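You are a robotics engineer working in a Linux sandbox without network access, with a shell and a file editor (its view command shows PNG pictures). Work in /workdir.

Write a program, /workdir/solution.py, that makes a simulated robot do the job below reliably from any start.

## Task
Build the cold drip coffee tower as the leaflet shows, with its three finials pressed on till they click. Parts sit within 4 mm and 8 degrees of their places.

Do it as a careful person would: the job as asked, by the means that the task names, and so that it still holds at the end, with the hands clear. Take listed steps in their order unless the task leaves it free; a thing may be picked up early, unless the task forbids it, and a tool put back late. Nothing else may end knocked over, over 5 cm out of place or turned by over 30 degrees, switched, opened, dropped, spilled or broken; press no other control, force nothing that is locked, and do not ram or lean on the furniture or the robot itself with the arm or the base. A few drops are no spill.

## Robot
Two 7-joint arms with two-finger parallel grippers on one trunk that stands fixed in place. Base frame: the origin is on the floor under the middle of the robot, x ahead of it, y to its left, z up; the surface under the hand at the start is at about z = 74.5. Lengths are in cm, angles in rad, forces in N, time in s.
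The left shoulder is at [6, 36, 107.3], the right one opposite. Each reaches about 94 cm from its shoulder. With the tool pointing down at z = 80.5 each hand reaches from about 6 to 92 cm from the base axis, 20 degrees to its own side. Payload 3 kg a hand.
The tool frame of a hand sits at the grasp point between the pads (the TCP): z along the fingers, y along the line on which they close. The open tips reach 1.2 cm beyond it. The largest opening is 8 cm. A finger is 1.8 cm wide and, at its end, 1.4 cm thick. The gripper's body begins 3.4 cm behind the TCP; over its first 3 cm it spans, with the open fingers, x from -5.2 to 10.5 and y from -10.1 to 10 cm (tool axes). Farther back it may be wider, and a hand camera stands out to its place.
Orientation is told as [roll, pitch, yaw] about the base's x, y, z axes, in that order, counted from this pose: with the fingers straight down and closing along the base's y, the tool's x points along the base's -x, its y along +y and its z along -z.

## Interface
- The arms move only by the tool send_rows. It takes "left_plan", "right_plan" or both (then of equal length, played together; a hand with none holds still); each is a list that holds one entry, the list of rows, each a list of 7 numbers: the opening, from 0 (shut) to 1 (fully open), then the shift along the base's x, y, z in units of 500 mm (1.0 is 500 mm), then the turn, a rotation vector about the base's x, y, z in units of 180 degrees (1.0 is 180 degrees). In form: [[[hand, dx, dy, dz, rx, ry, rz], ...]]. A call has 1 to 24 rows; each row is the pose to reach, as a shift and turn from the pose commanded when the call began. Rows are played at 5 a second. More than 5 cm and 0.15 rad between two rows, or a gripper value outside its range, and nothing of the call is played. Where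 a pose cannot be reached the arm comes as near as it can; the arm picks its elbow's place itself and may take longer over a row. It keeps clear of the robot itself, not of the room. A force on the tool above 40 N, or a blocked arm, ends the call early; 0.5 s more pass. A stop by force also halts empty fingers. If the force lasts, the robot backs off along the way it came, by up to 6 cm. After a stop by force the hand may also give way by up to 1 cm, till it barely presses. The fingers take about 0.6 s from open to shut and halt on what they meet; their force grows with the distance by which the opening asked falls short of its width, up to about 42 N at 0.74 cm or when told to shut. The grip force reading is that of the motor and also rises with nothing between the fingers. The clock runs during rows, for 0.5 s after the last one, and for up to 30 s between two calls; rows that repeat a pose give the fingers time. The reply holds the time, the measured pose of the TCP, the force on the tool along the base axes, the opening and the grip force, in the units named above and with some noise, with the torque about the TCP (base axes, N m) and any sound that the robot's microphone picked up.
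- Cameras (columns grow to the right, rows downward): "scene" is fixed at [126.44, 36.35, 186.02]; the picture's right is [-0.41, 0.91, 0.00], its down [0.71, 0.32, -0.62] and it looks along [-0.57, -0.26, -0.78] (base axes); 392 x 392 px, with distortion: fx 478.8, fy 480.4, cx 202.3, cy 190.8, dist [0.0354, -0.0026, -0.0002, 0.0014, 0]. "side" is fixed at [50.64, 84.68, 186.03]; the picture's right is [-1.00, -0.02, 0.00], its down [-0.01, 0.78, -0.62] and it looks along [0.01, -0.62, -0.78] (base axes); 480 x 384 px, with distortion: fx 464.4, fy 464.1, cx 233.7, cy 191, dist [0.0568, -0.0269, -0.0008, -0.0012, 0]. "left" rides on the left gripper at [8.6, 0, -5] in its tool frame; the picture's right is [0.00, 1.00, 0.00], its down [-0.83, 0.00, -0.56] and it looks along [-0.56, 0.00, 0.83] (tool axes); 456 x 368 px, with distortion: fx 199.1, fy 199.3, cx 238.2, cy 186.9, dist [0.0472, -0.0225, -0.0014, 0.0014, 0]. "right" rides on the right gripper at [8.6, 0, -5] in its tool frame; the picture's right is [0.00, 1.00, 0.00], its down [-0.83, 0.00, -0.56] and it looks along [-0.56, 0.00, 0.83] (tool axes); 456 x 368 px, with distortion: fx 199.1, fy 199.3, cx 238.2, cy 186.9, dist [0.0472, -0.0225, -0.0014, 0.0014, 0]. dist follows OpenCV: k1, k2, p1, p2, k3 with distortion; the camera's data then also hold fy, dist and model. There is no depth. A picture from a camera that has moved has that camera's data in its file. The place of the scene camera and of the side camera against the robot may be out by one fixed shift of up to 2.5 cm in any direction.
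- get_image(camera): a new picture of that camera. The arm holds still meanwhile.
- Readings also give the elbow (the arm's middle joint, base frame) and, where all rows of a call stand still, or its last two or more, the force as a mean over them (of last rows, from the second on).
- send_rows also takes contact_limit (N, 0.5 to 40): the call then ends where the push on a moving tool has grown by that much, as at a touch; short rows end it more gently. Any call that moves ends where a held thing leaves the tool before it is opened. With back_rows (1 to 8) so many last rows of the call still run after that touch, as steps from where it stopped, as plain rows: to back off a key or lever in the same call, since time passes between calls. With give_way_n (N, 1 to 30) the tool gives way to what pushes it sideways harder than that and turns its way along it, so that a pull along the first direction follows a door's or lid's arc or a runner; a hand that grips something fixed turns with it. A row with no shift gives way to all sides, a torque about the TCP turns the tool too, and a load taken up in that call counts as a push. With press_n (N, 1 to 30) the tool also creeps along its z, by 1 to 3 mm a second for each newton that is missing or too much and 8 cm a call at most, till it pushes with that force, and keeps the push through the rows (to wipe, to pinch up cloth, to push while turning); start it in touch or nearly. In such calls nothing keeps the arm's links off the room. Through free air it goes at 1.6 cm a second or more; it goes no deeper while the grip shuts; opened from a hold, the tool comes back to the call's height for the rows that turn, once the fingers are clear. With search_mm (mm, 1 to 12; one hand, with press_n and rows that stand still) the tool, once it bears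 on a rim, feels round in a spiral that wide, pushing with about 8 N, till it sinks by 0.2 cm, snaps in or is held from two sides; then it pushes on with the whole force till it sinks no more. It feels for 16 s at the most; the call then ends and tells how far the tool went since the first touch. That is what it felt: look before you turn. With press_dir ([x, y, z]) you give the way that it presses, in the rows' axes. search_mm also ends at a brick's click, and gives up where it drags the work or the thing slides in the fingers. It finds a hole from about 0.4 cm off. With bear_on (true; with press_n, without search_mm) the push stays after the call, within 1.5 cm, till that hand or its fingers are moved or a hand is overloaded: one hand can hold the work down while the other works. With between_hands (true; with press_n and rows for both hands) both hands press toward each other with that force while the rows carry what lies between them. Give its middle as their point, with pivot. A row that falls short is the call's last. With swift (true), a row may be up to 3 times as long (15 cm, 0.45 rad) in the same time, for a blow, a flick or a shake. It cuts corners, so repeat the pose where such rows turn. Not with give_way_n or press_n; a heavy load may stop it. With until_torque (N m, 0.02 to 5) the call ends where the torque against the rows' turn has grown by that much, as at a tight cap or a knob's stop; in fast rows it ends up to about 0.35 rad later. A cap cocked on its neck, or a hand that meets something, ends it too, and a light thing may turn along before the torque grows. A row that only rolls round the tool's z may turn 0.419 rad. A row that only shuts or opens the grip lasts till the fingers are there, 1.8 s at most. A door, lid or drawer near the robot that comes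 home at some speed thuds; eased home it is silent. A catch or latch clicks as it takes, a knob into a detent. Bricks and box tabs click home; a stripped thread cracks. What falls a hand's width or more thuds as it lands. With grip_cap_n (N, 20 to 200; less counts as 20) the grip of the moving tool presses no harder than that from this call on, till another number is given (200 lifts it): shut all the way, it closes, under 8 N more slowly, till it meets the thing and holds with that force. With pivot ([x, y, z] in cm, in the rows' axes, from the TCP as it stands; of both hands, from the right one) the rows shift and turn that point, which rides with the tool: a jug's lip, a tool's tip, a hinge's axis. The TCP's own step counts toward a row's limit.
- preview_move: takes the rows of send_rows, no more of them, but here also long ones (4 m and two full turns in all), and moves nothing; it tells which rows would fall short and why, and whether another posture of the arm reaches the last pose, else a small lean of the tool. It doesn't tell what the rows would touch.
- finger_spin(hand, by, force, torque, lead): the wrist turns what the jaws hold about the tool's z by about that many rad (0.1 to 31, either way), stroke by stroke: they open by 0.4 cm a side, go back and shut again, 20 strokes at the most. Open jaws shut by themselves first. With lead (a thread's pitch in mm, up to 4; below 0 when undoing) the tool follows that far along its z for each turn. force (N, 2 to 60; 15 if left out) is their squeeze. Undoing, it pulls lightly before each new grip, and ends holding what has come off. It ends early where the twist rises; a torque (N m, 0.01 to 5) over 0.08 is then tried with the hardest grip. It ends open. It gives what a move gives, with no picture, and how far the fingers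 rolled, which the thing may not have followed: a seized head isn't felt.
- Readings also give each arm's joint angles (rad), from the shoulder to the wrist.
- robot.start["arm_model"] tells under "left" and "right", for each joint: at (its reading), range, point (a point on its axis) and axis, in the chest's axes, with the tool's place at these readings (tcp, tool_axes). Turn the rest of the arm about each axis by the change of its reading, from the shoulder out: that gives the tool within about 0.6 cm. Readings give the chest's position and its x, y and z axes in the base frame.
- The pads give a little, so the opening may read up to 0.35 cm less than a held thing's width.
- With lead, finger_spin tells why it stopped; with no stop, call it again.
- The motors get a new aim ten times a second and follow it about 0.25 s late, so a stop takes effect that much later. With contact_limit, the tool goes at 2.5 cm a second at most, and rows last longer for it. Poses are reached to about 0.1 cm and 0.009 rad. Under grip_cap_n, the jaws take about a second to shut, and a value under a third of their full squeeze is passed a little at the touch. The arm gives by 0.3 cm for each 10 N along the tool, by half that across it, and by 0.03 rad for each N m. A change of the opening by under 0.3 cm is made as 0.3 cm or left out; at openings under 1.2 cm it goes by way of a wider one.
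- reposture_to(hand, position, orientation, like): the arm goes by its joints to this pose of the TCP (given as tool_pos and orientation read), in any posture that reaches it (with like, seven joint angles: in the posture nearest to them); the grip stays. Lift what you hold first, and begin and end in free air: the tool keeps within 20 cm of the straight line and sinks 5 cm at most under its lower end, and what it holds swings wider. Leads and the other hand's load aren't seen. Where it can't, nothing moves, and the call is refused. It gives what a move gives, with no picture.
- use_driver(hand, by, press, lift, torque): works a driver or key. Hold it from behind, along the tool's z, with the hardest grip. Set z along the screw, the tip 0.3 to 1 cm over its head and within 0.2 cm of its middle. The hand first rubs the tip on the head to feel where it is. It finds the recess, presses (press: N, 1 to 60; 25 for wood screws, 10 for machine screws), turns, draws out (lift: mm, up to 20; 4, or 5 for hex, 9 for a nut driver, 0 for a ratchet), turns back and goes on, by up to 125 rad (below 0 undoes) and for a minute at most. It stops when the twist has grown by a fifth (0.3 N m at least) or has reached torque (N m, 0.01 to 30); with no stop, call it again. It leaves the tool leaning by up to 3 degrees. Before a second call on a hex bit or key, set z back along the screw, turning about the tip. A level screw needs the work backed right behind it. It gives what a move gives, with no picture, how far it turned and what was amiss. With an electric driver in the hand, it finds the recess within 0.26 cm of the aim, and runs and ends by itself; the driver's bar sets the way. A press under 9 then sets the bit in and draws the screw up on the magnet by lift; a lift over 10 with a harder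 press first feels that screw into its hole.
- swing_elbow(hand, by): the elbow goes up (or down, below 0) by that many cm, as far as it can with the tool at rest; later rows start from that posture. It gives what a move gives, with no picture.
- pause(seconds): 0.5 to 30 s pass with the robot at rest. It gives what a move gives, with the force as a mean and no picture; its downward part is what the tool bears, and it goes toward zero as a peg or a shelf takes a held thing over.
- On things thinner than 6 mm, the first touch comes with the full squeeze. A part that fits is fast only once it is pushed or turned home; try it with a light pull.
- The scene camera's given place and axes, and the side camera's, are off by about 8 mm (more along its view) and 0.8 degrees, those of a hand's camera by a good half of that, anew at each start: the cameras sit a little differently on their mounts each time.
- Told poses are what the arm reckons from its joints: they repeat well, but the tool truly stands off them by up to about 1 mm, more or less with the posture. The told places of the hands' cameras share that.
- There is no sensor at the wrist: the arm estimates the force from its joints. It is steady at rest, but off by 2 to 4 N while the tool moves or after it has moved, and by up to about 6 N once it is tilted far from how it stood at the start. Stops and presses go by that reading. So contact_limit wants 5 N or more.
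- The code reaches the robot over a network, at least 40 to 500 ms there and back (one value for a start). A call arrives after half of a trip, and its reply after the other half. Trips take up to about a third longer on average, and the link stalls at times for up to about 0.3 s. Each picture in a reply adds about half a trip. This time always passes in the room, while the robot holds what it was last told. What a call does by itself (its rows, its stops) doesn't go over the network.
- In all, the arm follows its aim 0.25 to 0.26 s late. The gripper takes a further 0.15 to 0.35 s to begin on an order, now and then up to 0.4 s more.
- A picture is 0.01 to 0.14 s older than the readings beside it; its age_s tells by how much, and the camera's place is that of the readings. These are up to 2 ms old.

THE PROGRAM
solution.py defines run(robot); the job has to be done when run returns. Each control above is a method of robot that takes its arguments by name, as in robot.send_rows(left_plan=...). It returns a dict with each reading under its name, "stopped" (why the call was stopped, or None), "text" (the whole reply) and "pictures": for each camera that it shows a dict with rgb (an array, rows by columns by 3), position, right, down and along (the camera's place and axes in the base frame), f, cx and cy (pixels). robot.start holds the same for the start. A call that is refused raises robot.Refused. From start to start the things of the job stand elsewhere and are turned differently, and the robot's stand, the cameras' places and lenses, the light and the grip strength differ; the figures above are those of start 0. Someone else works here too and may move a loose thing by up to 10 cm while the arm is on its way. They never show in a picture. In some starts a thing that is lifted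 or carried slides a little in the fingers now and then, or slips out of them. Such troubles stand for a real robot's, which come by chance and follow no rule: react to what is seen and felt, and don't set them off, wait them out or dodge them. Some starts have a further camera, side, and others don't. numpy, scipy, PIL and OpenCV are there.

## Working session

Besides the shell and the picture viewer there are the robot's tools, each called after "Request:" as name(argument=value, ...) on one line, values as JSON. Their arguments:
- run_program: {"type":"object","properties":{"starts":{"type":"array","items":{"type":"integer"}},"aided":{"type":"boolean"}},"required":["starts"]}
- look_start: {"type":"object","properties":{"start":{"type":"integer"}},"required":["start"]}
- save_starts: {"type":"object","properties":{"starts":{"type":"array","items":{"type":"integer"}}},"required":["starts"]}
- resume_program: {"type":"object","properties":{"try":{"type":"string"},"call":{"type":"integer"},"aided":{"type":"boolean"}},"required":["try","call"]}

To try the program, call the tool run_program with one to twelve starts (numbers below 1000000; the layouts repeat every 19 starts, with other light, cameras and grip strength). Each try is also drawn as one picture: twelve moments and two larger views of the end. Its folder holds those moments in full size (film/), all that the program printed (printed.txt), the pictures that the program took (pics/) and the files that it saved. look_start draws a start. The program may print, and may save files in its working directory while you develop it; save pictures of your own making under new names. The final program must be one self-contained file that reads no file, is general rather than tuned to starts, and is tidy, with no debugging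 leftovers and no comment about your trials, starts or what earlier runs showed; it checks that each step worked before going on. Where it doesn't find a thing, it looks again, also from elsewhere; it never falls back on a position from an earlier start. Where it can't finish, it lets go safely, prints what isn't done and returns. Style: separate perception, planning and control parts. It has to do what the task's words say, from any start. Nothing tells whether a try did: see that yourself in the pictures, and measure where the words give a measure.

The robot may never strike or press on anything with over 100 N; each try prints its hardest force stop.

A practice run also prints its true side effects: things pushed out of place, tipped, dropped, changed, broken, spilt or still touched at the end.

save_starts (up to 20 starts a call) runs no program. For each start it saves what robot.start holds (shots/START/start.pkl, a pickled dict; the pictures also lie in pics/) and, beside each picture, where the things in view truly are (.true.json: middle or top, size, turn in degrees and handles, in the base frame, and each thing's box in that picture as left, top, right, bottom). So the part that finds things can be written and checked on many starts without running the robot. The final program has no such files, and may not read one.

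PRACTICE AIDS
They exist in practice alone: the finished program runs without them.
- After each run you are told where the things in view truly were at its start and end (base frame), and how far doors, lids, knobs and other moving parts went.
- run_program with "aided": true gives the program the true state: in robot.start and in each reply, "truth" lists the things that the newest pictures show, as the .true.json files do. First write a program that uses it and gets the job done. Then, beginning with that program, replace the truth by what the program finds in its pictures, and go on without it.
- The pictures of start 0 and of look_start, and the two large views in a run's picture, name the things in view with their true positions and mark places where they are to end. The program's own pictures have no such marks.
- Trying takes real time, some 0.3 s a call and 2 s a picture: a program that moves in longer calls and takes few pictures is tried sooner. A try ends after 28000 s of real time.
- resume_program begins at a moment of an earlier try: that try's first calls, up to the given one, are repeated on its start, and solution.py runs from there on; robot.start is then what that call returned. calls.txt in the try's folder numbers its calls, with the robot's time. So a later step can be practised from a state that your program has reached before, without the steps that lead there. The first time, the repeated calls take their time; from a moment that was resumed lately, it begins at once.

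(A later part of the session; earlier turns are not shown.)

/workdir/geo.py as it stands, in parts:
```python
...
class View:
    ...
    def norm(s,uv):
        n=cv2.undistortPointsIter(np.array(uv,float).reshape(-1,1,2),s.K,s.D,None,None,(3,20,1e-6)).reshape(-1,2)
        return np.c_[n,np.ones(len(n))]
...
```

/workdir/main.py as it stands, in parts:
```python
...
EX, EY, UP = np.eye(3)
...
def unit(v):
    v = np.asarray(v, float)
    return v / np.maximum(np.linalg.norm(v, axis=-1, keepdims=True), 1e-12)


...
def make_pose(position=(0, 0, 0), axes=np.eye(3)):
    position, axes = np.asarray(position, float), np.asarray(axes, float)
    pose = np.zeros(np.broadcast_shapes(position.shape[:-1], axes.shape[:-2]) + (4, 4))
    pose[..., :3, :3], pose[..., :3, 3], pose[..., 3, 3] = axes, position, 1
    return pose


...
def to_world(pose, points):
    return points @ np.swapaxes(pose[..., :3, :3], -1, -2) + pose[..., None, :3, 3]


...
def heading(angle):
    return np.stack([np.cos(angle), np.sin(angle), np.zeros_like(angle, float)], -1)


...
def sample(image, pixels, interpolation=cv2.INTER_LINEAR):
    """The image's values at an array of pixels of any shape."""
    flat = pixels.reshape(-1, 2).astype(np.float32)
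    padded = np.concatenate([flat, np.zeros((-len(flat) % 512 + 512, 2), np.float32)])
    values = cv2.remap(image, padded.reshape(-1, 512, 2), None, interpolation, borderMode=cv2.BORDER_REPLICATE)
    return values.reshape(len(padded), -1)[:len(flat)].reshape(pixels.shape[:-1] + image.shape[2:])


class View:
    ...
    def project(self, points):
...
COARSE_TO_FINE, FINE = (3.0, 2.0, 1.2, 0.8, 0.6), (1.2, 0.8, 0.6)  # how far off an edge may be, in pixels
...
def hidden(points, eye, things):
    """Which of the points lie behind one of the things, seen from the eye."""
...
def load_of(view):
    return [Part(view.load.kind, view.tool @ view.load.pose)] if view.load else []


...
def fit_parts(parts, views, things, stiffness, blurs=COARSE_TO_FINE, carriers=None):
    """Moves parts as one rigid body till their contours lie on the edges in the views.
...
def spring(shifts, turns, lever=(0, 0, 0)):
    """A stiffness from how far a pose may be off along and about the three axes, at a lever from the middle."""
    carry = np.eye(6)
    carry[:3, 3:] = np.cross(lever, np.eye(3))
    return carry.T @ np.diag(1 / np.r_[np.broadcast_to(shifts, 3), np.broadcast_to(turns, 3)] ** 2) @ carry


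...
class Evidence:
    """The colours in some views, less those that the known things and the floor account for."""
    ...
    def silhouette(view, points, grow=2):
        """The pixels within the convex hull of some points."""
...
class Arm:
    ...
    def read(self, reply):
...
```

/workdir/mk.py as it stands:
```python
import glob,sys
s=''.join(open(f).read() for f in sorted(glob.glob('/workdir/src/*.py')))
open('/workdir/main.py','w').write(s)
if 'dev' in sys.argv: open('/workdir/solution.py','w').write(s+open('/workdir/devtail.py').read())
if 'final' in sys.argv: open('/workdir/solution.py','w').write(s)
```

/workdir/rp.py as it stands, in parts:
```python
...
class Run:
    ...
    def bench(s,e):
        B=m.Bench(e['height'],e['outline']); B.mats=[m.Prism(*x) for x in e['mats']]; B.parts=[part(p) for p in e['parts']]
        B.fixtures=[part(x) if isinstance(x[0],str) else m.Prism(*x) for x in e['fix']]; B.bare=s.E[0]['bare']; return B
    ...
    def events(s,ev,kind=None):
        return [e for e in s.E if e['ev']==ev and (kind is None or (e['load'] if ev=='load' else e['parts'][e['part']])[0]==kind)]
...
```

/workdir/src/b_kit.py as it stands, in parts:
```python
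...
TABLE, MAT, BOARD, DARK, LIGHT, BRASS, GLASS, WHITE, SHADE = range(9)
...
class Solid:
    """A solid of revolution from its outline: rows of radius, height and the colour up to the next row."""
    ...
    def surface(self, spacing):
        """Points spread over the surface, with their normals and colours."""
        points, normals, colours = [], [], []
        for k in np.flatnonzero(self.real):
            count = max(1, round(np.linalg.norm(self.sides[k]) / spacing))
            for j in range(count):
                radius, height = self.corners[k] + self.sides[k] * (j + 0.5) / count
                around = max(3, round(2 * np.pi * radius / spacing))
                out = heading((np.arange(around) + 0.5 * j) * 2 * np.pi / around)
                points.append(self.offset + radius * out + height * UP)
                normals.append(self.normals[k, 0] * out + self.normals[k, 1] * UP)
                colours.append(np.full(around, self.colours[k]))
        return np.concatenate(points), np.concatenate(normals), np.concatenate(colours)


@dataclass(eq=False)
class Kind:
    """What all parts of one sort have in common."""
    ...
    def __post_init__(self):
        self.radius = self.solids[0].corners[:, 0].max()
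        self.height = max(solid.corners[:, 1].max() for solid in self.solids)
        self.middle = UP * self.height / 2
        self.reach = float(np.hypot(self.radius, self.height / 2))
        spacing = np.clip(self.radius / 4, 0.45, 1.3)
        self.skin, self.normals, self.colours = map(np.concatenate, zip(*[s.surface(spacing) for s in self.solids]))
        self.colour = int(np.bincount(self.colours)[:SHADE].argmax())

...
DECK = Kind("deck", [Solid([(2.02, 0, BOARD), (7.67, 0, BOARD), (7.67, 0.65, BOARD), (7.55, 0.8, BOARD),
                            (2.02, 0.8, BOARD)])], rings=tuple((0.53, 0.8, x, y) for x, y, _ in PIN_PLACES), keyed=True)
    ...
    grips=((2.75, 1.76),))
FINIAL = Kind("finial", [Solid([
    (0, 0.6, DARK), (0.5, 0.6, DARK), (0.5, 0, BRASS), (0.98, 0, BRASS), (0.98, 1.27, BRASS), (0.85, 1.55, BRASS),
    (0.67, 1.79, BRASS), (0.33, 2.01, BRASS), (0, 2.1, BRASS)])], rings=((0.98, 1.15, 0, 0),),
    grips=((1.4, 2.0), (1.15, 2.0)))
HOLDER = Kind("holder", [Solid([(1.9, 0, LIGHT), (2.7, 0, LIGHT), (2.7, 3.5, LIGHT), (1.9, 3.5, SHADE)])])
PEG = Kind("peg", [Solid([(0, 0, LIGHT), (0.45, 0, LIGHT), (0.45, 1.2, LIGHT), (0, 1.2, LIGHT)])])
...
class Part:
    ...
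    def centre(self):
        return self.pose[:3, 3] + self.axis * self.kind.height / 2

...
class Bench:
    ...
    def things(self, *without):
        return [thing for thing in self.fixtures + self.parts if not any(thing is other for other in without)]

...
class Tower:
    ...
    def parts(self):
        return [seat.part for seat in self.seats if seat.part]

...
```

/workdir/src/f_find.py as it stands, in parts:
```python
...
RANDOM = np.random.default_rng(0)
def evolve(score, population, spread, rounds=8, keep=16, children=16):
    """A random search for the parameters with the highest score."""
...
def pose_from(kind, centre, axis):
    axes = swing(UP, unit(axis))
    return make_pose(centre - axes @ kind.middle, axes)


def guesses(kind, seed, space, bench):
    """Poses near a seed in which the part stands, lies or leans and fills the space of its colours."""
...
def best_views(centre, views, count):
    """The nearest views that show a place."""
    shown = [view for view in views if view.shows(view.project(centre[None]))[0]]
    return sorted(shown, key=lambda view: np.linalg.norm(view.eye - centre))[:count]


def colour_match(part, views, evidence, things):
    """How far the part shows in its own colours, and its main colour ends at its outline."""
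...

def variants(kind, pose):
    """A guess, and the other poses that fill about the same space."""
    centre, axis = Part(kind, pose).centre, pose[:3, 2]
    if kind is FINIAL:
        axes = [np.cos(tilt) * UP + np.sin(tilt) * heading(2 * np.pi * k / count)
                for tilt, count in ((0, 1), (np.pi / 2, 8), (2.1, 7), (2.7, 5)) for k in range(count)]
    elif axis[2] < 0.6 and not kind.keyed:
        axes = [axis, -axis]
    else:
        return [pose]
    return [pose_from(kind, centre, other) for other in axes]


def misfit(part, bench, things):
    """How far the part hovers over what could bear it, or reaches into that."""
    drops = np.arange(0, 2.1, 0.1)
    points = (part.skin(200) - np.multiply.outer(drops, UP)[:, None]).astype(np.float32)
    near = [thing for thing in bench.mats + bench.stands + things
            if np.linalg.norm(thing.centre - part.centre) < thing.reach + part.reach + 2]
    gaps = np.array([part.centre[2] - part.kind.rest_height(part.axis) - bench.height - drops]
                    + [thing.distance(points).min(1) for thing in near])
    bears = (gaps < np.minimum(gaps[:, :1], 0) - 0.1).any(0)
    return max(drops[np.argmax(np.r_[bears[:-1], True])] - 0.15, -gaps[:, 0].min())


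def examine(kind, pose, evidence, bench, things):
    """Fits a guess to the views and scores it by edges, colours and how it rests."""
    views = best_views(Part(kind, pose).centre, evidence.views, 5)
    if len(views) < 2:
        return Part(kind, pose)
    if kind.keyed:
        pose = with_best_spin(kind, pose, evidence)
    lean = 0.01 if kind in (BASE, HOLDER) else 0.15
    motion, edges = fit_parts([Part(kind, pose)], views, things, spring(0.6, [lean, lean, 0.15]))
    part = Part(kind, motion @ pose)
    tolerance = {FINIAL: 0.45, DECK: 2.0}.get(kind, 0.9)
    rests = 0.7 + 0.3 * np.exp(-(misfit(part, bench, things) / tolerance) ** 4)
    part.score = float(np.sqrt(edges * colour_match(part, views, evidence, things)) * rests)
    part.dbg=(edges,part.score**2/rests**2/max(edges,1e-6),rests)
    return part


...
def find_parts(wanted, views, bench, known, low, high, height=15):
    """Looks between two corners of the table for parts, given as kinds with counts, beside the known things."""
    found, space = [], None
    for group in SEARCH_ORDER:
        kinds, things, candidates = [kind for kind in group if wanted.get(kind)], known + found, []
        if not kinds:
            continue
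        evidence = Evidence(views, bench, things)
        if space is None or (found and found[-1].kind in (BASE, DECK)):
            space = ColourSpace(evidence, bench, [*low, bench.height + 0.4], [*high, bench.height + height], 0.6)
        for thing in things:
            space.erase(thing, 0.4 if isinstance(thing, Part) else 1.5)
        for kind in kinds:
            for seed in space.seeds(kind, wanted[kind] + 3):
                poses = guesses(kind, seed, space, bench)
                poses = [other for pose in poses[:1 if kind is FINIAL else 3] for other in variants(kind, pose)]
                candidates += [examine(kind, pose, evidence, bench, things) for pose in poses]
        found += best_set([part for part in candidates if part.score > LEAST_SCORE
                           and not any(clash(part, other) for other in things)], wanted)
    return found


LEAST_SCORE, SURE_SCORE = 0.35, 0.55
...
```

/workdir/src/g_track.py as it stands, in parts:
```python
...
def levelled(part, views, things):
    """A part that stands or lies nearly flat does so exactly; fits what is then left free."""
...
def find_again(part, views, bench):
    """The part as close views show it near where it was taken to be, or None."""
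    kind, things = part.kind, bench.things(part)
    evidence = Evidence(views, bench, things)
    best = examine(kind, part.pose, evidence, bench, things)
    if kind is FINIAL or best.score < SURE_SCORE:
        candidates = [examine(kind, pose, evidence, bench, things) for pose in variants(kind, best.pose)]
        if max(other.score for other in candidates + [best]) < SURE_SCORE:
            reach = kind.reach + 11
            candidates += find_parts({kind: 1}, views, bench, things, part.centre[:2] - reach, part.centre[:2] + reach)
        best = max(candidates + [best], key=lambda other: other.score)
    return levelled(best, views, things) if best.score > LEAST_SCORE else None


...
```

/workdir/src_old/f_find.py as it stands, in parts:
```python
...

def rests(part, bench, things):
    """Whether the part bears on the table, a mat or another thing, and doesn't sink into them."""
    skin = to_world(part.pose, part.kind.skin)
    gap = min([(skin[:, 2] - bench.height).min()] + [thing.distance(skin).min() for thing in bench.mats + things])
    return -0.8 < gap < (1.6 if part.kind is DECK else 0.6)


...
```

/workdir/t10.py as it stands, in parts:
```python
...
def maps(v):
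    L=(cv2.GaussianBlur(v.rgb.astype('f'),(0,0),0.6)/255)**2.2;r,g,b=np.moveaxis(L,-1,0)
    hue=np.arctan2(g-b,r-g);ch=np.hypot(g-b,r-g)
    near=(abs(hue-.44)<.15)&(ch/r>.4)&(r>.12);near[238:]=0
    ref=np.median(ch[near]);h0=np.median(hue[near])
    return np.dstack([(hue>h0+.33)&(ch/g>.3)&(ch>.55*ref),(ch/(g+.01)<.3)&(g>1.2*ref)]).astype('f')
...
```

View /workdir/v/a.png

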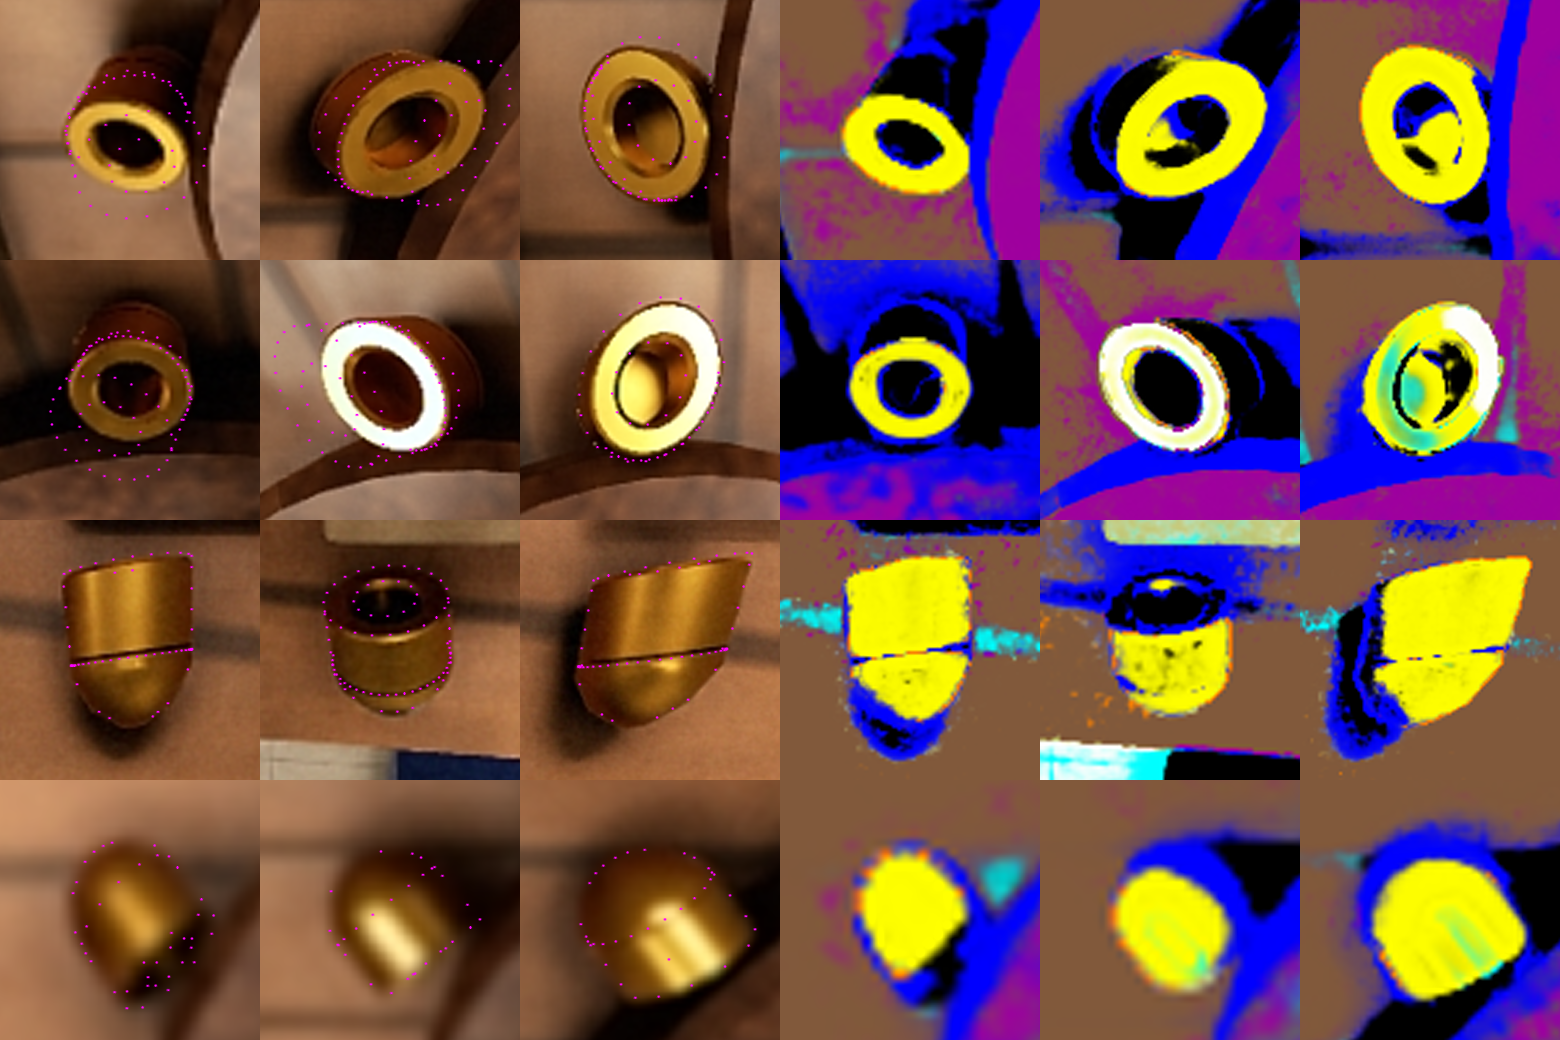

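```bash
cd /workdir && python - <<'E'
s=open('src/b_kit.py').read()
a=s.index('FINIAL = Kind(');b=s.index('HOLDER = Kind')
s=s[:a]+'''FINIAL = Kind("finial", [Solid([
    (0, 0, DARK), (0.52, 0, BRASS), (0.98, 0, BRASS), (0.98, 1.27, BRASS), (0.85, 1.55, BRASS), (0.67, 1.79, BRASS),
    (0.33, 2.01, BRASS), (0, 2.1, BRASS)])], grips=((1.4, 2.0), (1.15, 2.0)))
'''+s[b:]
s=s.replace('''        """Points spread over the surface, with their normals and colours."""
        points, normals, colours = [], [], []
''','''        """Points spread over the surface, with their normals, colours and areas."""
        points, normals, colours, areas = [], [], [], []
''').replace('''                colours.append(np.full(around, self.colours[k]))
        return np.concatenate(points), np.concatenate(normals), np.concatenate(colours)
''','''                colours.append(np.full(around, self.colours[k]))
                areas.append(np.full(around, 2 * np.pi * radius * np.linalg.norm(self.sides[k]) / count / around))
        return [np.concatenate(values) for values in (points, normals, colours, areas)]
''').replace('''        self.skin, self.normals, self.colours = map(np.concatenate, zip(*[s.surface(spacing) for s in self.solids]))
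''','''        self.skin, self.normals, self.colours, _ = map(np.concatenate, zip(*[s.surface(spacing) for s in self.solids]))
''')
open('src/b_kit.py','w').write(s)
s=open('src/f_find.py').read()
a=s.index('def variants(');b=s.index('def misfit(')
s=s[:a]+'''def variants(kind, pose):
    """A guess, and the same turned end for end where it lies."""
    axis = pose[:3, 2]
    return [pose] + [pose_from(kind, Part(kind, pose).centre, -axis)] * bool(axis[2] < 0.6 and not kind.keyed)


'''+s[b:]
s=s.replace('''    part.dbg=(edges,part.score**2/rests**2/max(edges,1e-6),rests)
''','').replace('''    tolerance = {FINIAL: 0.45, DECK: 2.0}.get(kind, 0.9)
    rests = 0.7 + 0.3 * np.exp(-(misfit(part, bench, things) / tolerance) ** 4)
    part.score = float(np.sqrt(edges * colour_match(part, views, evidence, things)) * rests)
    return part
''','''    part.score = float(np.sqrt(edges * colour_match(part, views, evidence, things))) * rests(part, bench, things)
    return part


class Gleam:
    """The brass that some views show round a place. Being a mirror, brass is sure to show its
    colour only where it reflects the light from above."""

    def __init__(self, centre, views, evidence):
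        self.views, self.maps, self.totals = views, [], []
        self.points, self.normals, colours, self.areas = FINIAL.solids[0].surface(0.27)
        self.bore = colours == DARK
        for view in views:
            window = Evidence.silhouette(view, centre + 2.3 * unit(FINIAL.skin - FINIAL.middle))
            colours = evidence.images[view].astype(np.float32) / 255
            brass = (colours[..., BRASS] + colours[..., WHITE]) * window
            self.maps.append(np.dstack([brass, colours[..., [TABLE, MAT, BOARD]].sum(2)]))
            depth = (centre - view.eye) @ view.pose[:3, 2]
            self.totals.append(brass.sum() * depth ** 3 / np.linalg.norm(centre - view.eye) / view.focal.prod())

    def overlap(self, poses):
        """How well a finial in each of these poses accounts for it, from 0 to 1."""
        points = to_world(poses, self.points).astype(np.float32)
        normals = (self.normals @ np.swapaxes(poses[:, :3, :3], 1, 2)).astype(np.float32)
        shares = []
        for view, image, total in zip(self.views, self.maps, self.totals):
            towards = unit(view.eye - points.mean((0, 1))).astype(np.float32)
            facing = np.maximum(normals @ towards, 0)
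            lit = np.clip(3 * (2 * facing * normals[..., 2] - towards[2]) + 0.5, 0, 1)
            brass, floor = np.moveaxis(sample(image, view.project(points)), -1, 0)
            right = (facing * np.where(self.bore, 0.3, 1) * brass) @ self.areas
            wrong = (facing * np.where(self.bore, floor, lit * (1 - brass) + (1 - lit) * floor)) @ self.areas
            shares.append(right / (np.maximum(total, right) + wrong + 0.1))
        return np.mean(shares, 0)


def finial_near(seed, evidence, bench, things):
    """The finial that best accounts for the brass near a place, however it is turned."""
    views = best_views(seed, evidence.views, 7)
    around = seed + 0.7 * np.r_[np.eye(3), -np.eye(2, 3)]
    views = [view for view in views if hidden(around, view.eye, things + load_of(view)).sum() < 2][:5]
    if len(views) < 2:
        return Part(FINIAL, make_pose(seed))
    gleam, found = Gleam(seed, views, evidence), []
    for tilt, wobble, bonus in ((0, 0, 0.02), (np.pi / 2, 0.25, 0), (2.5, 0.25, -0.02)):
        axes = np.sin(tilt) * heading(RANDOM.uniform(0, 2 * np.pi, 400)) + np.cos(tilt) * UP
        rows = np.c_[seed + RANDOM.normal(size=(400, 3)) * [0.4, 0.4, 0.6], axes]
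        row, _ = evolve(lambda rows: gleam.overlap(pose_from(FINIAL, rows[:, :3], rows[:, 3:])), rows,
                        [0.25] * 3 + [wobble] * 3, rounds=7, keep=10, children=10)
        pose = pose_from(FINIAL, row[:3], row[3:])
        motion, edges = fit_parts([Part(FINIAL, pose)], views, things, spring(0.15, 0.1), COARSE_TO_FINE[1:])
        part = Part(FINIAL, motion @ pose)
        part.score = float(np.sqrt(edges * gleam.overlap(part.pose[None])[0])) * rests(part, bench, things) + bonus
        part.dbg=(edges,gleam.overlap(part.pose[None])[0],rests(part, bench, things),_)
        found.append(part)
    global ALL;ALL=found
    return max(found, key=lambda part: part.score)
''').replace('''def misfit(part, bench, things):
    """How far the part hovers over what could bear it, or reaches into that."""
''','''def rests(part, bench, things):
    """1 where the part bears on something; less where it hovers over that, or reaches into it."""
''').replace('''    return max(drops[np.argmax(np.r_[bears[:-1], True])] - 0.15, -gaps[:, 0].min())
''','''    misfit = max(drops[np.argmax(np.r_[bears[:-1], True])] - 0.15, -gaps[:, 0].min())
    return 0.7 + 0.3 * float(np.exp(-(misfit / {FINIAL: 0.5, DECK: 2.0}.get(part.kind, 0.9)) ** 4))
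''').replace('''                poses = guesses(kind, seed, space, bench)
                poses = [other for pose in poses[:1 if kind is FINIAL else 3] for other in variants(kind, pose)]
                candidates += [examine(kind, pose, evidence, bench, things) for pose in poses]
''','''                poses = guesses(kind, seed, space, bench)
                if kind is FINIAL:
                    candidates += [finial_near(Part(kind, pose).centre, evidence, bench, things) for pose in poses[:1]]
                else:
                    candidates += [examine(kind, other, evidence, bench, things)
                                   for pose in poses for other in variants(kind, pose)]
''')
open('src/f_find.py','w').write(s)
s=open('src/g_track.py').read()
a=s.index('    best = examine(kind, part.pose');b=s.index('    return levelled(best')
s=s[:a]+'''    if kind is FINIAL:
        candidates = [finial_near(part.centre, evidence, bench, things)]
    else:
        candidates = [examine(kind, pose, evidence, bench, things) for pose in variants(kind, part.pose)]
    if max(other.score for other in candidates) < SURE_SCORE:
        reach = kind.reach + 11
        candidates += find_parts({kind: 1}, views, bench, things, part.centre[:2] - reach, part.centre[:2] + reach)
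    best = max(candidates, key=lambda other: other.score)
'''+s[b:]
open('src/g_track.py','w').write(s)
E
python mk.py; cat > t23.py <<'E'
from rp import *
import sys,time
for d in sys.argv[1:]:
    R=Run(d)
    for e in R.events('inspect','FINIAL'):
        if d[:3]=='011' and e['views'][0]>172: continue
        B=R.bench(e);V=R.views(e);p=B.parts[e['part']];th=B.things(p);ev=m.Evidence(V,B,th);t0=time.time()
        p0=m.finial_near(p.centre,ev,B,th);t0=time.time()-t0
        if p0.score<.4: p0=m.find_again(p,V,B); p0 and m.finial_near(p0.centre,ev,B,th)
        T=[t for t in V[-1].truth if p0 and t['name']=='finial' and np.linalg.norm(p0.centre-t['centre'])<2]
        print(d[4:],e['views'][0],'true',T[0]['tilt'] if T else '?',' | '.join('t%.0f z%.1f s%.2f e%.2f o%.2f r%.2f (%.2f)'%(np.degrees(np.arccos(c.axis[2])),c.centre[2],c.score,*c.dbg) for c in sorted(m.ALL,key=lambda c:-c.score)),'%.1fs'%t0)
E
export OMP_NUM_THREADS=1; python t23.py 011_start8 011_start3 011_start5 > o1.txt 2>&1 & python t23.py 011_start9 010_start4 010_start12 > o2.txt 2>&1; wait; cat o1.txt o2.txt
```

```text
start8 21 true 0 t1 z76.6 s0.84 e0.82 o0.82 r1.00 (0.83) | t98 z76.1 s0.53 e0.45 o0.77 r0.90 (0.77) | t107 z76.1 s0.49 e0.40 o0.75 r0.93 (0.77) 0.2s
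start8 24 true ? t173 z75.5 s0.74 e0.72 o0.81 r1.00 (0.82) | t5 z76.3 s0.48 e0.65 o0.66 r0.70 (0.71) | t98 z76.0 s0.39 e0.40 o0.63 r0.77 (0.68) 0.2s
start8 27 true ? t172 z75.5 s0.67 e0.66 o0.73 r0.99 (0.74) | t7 z76.3 s0.50 e0.75 o0.60 r0.72 (0.61) | t115 z76.2 s0.33 e0.38 o0.60 r0.70 (0.59) 0.2s
start8 147 true 0 t1 z76.6 s0.82 e0.76 o0.85 r1.00 (0.88) | t104 z75.6 s0.38 e0.37 o0.80 r0.70 (0.81) | t113 z75.8 s0.35 e0.33 o0.83 r0.71 (0.84) 0.2s
start8 159 true 0 t1 z76.7 s0.84 e0.79 o0.86 r1.00 (0.86) | t110 z76.0 s0.43 e0.31 o0.83 r0.86 (0.83) | t114 z76.0 s0.42 e0.33 o0.82 r0.85 (0.82) 0.2s
start3 21 true ? t1 z76.4 s0.66 e0.63 o0.65 r1.00 (0.66) | t86 z76.1 s0.41 e0.36 o0.63 r0.87 (0.63) | t113 z76.1 s0.38 e0.29 o0.60 r0.95 (0.62) 0.2s
start3 24 true 88 t87 z75.4 s0.66 e0.54 o0.82 r1.00 (0.84) | t10 z75.4 s0.56 e0.39 o0.76 r0.98 (0.78) | t117 z75.2 s0.37 e0.21 o0.73 r0.99 (0.74) 0.3s
start3 27 true 88 t87 z75.4 s0.58 e0.48 o0.70 r1.00 (0.71) | t9 z75.5 s0.50 e0.35 o0.66 r1.00 (0.69) | t106 z75.1 s0.36 e0.30 o0.59 r0.91 (0.64) 0.3s
start3 149 true 113 t4 z75.6 s0.68 e0.53 o0.82 r1.00 (0.82) | t131 z75.5 s0.64 e0.55 o0.79 r1.00 (0.83) | t45 z75.7 s0.56 e0.41 o0.79 r0.99 (0.82) 0.3s
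start3 152 true 113 t112 z75.4 s0.73 e0.65 o0.81 r1.00 (0.82) | t112 z75.4 s0.71 e0.66 o0.81 r1.00 (0.82) | t8 z75.8 s0.62 e0.49 o0.76 r0.98 (0.80) 0.3s
start3 157 true 90 t98 z75.5 s0.73 e0.67 o0.84 r1.00 (0.84) | t4 z75.7 s0.62 e0.48 o0.80 r0.96 (0.82) | t52 z75.8 s0.60 e0.46 o0.84 r0.96 (0.85) 0.3s
start3 160 true 90 t75 z75.4 s0.71 e0.65 o0.81 r0.98 (0.83) | t80 z75.4 s0.70 e0.65 o0.82 r0.99 (0.82) | t7 z75.8 s0.70 e0.57 o0.81 r1.00 (0.82) 0.3s
start3 163 true 90 t88 z75.5 s0.76 e0.71 o0.80 r1.00 (0.82) | t9 z75.9 s0.67 e0.55 o0.79 r0.98 (0.80) | t108 z75.3 s0.61 e0.54 o0.79 r0.96 (0.81) 0.3s
start3 166 true 90 t90 z75.4 s0.73 e0.66 o0.81 r1.00 (0.82) | t9 z75.8 s0.69 e0.55 o0.81 r1.00 (0.82) | t108 z75.3 s0.61 e0.51 o0.81 r0.98 (0.82) 0.2s
start3 169 true 90 t89 z75.5 s0.72 e0.63 o0.81 r1.00 (0.83) | t101 z75.4 s0.69 e0.64 o0.81 r0.99 (0.81) | t6 z75.6 s0.54 e0.48 o0.77 r0.86 (0.81) 0.2s
start3 172 true 90 t83 z75.4 s0.75 e0.68 o0.82 r1.00 (0.84) | t97 z75.4 s0.73 e0.69 o0.82 r1.00 (0.82) | t11 z75.8 s0.67 e0.54 o0.79 r1.00 (0.82) 0.2s
start5 21 true 0 t1 z76.7 s0.81 e0.84 o0.75 r1.00 (0.76) | t96 z76.1 s0.48 e0.43 o0.67 r0.93 (0.71) | t81 z76.1 s0.45 e0.40 o0.70 r0.85 (0.70) 0.2s
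start5 24 true 88 t88 z75.6 s0.76 e0.70 o0.83 r1.00 (0.84) | t5 z75.6 s0.67 e0.55 o0.78 r1.00 (0.79) | t123 z75.4 s0.60 e0.51 o0.76 r1.00 (0.78) 0.2s
start5 27 true 88 t90 z75.7 s0.75 e0.73 o0.77 r1.00 (0.79) | t90 z75.7 s0.72 e0.72 o0.77 r1.00 (0.79) | t8 z75.8 s0.66 e0.58 o0.71 r1.00 (0.75) 0.2s
start5 30 true 88 t85 z75.4 s0.70 e0.62 o0.82 r1.00 (0.83) | t9 z75.9 s0.59 e0.43 o0.79 r0.98 (0.81) | t15 z75.9 s0.57 e0.41 o0.79 r1.00 (0.81) 0.2s
start9 21 true 0 t1 z76.5 s0.82 e0.82 o0.78 r1.00 (0.79) | t96 z75.9 s0.49 e0.50 o0.75 r0.81 (0.75) | t98 z75.9 s0.46 e0.49 o0.74 r0.80 (0.73) 0.3s
start9 151 true 0 t2 z76.5 s0.80 e0.78 o0.78 r1.00 (0.78) | t96 z76.0 s0.53 e0.55 o0.71 r0.88 (0.73) | t93 z75.9 s0.46 e0.47 o0.73 r0.78 (0.74) 0.2s
start9 163 true ? t1 z76.6 s0.80 e0.79 o0.77 r1.00 (0.78) | t88 z76.1 s0.50 e0.40 o0.70 r0.94 (0.72) | t118 z75.9 s0.37 e0.39 o0.67 r0.76 (0.72) 0.2s
start9 167 true ? t2 z76.6 s0.70 e0.70 o0.67 r1.00 (0.68) | t109 z76.0 s0.47 e0.48 o0.65 r0.83 (0.67) | t104 z76.0 s0.42 e0.42 o0.66 r0.83 (0.67) 0.3s
start9 170 true ? t3 z76.5 s0.68 e0.68 o0.64 r1.00 (0.64) | t98 z76.0 s0.44 e0.43 o0.64 r0.87 (0.64) | t93 z76.0 s0.42 e0.40 o0.62 r0.84 (0.64) 0.3s
start4 187 true ? t88 z75.4 s0.70 e0.65 o0.77 r1.00 (0.77) | t8 z75.5 s0.67 e0.56 o0.76 r0.99 (0.76) | t103 z74.9 s0.35 e0.39 o0.64 r0.75 (0.68) 0.3s
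start4 192 true ? t87 z75.4 s0.66 e0.61 o0.73 r1.00 (0.73) | t6 z75.5 s0.55 e0.41 o0.69 r1.00 (0.71) | t116 z75.3 s0.48 e0.40 o0.64 r0.99 (0.65) 0.3s
start4 197 true ? t90 z75.4 s0.67 e0.62 o0.73 r1.00 (0.75) | t5 z75.5 s0.57 e0.42 o0.72 r1.00 (0.74) | t113 z75.0 s0.35 e0.36 o0.62 r0.80 (0.66) 0.3s
start4 210 true 0 t1 z76.5 s0.77 e0.79 o0.72 r1.00 (0.73) | t90 z76.0 s0.46 e0.43 o0.71 r0.84 (0.71) | t91 z75.9 s0.40 e0.47 o0.69 r0.74 (0.71) 0.3s
start4 223 true 0 t1 z76.6 s0.80 e0.76 o0.80 r1.00 (0.81) | t95 z76.1 s0.52 e0.43 o0.74 r0.92 (0.76) | t109 z76.1 s0.46 e0.38 o0.75 r0.90 (0.75) 0.3s
start12 21 true ? t2 z76.5 s0.68 e0.63 o0.70 r1.00 (0.72) | t99 z76.2 s0.44 e0.31 o0.66 r0.98 (0.68) | t109 z76.0 s0.34 e0.31 o0.65 r0.81 (0.67) 0.3s
start12 148 true 88 t89 z75.6 s0.73 e0.71 o0.76 r1.00 (0.77) | t3 z75.7 s0.64 e0.52 o0.73 r1.00 (0.74) | t101 z75.0 s0.42 e0.43 o0.66 r0.82 (0.71) 0.3s
start12 161 true 0 t2 z76.5 s0.66 e0.57 o0.71 r1.00 (0.72) | t20 z76.4 s0.52 e0.42 o0.71 r0.95 (0.71) | t81 z76.0 s0.34 e0.31 o0.68 r0.77 (0.69) 0.3s
start12 174 true ? t1 z76.5 s0.73 e0.66 o0.76 r1.00 (0.77) | t90 z76.1 s0.44 e0.33 o0.73 r0.90 (0.74) | t122 z75.8 s0.30 e0.30 o0.66 r0.73 (0.71) 0.3s
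```

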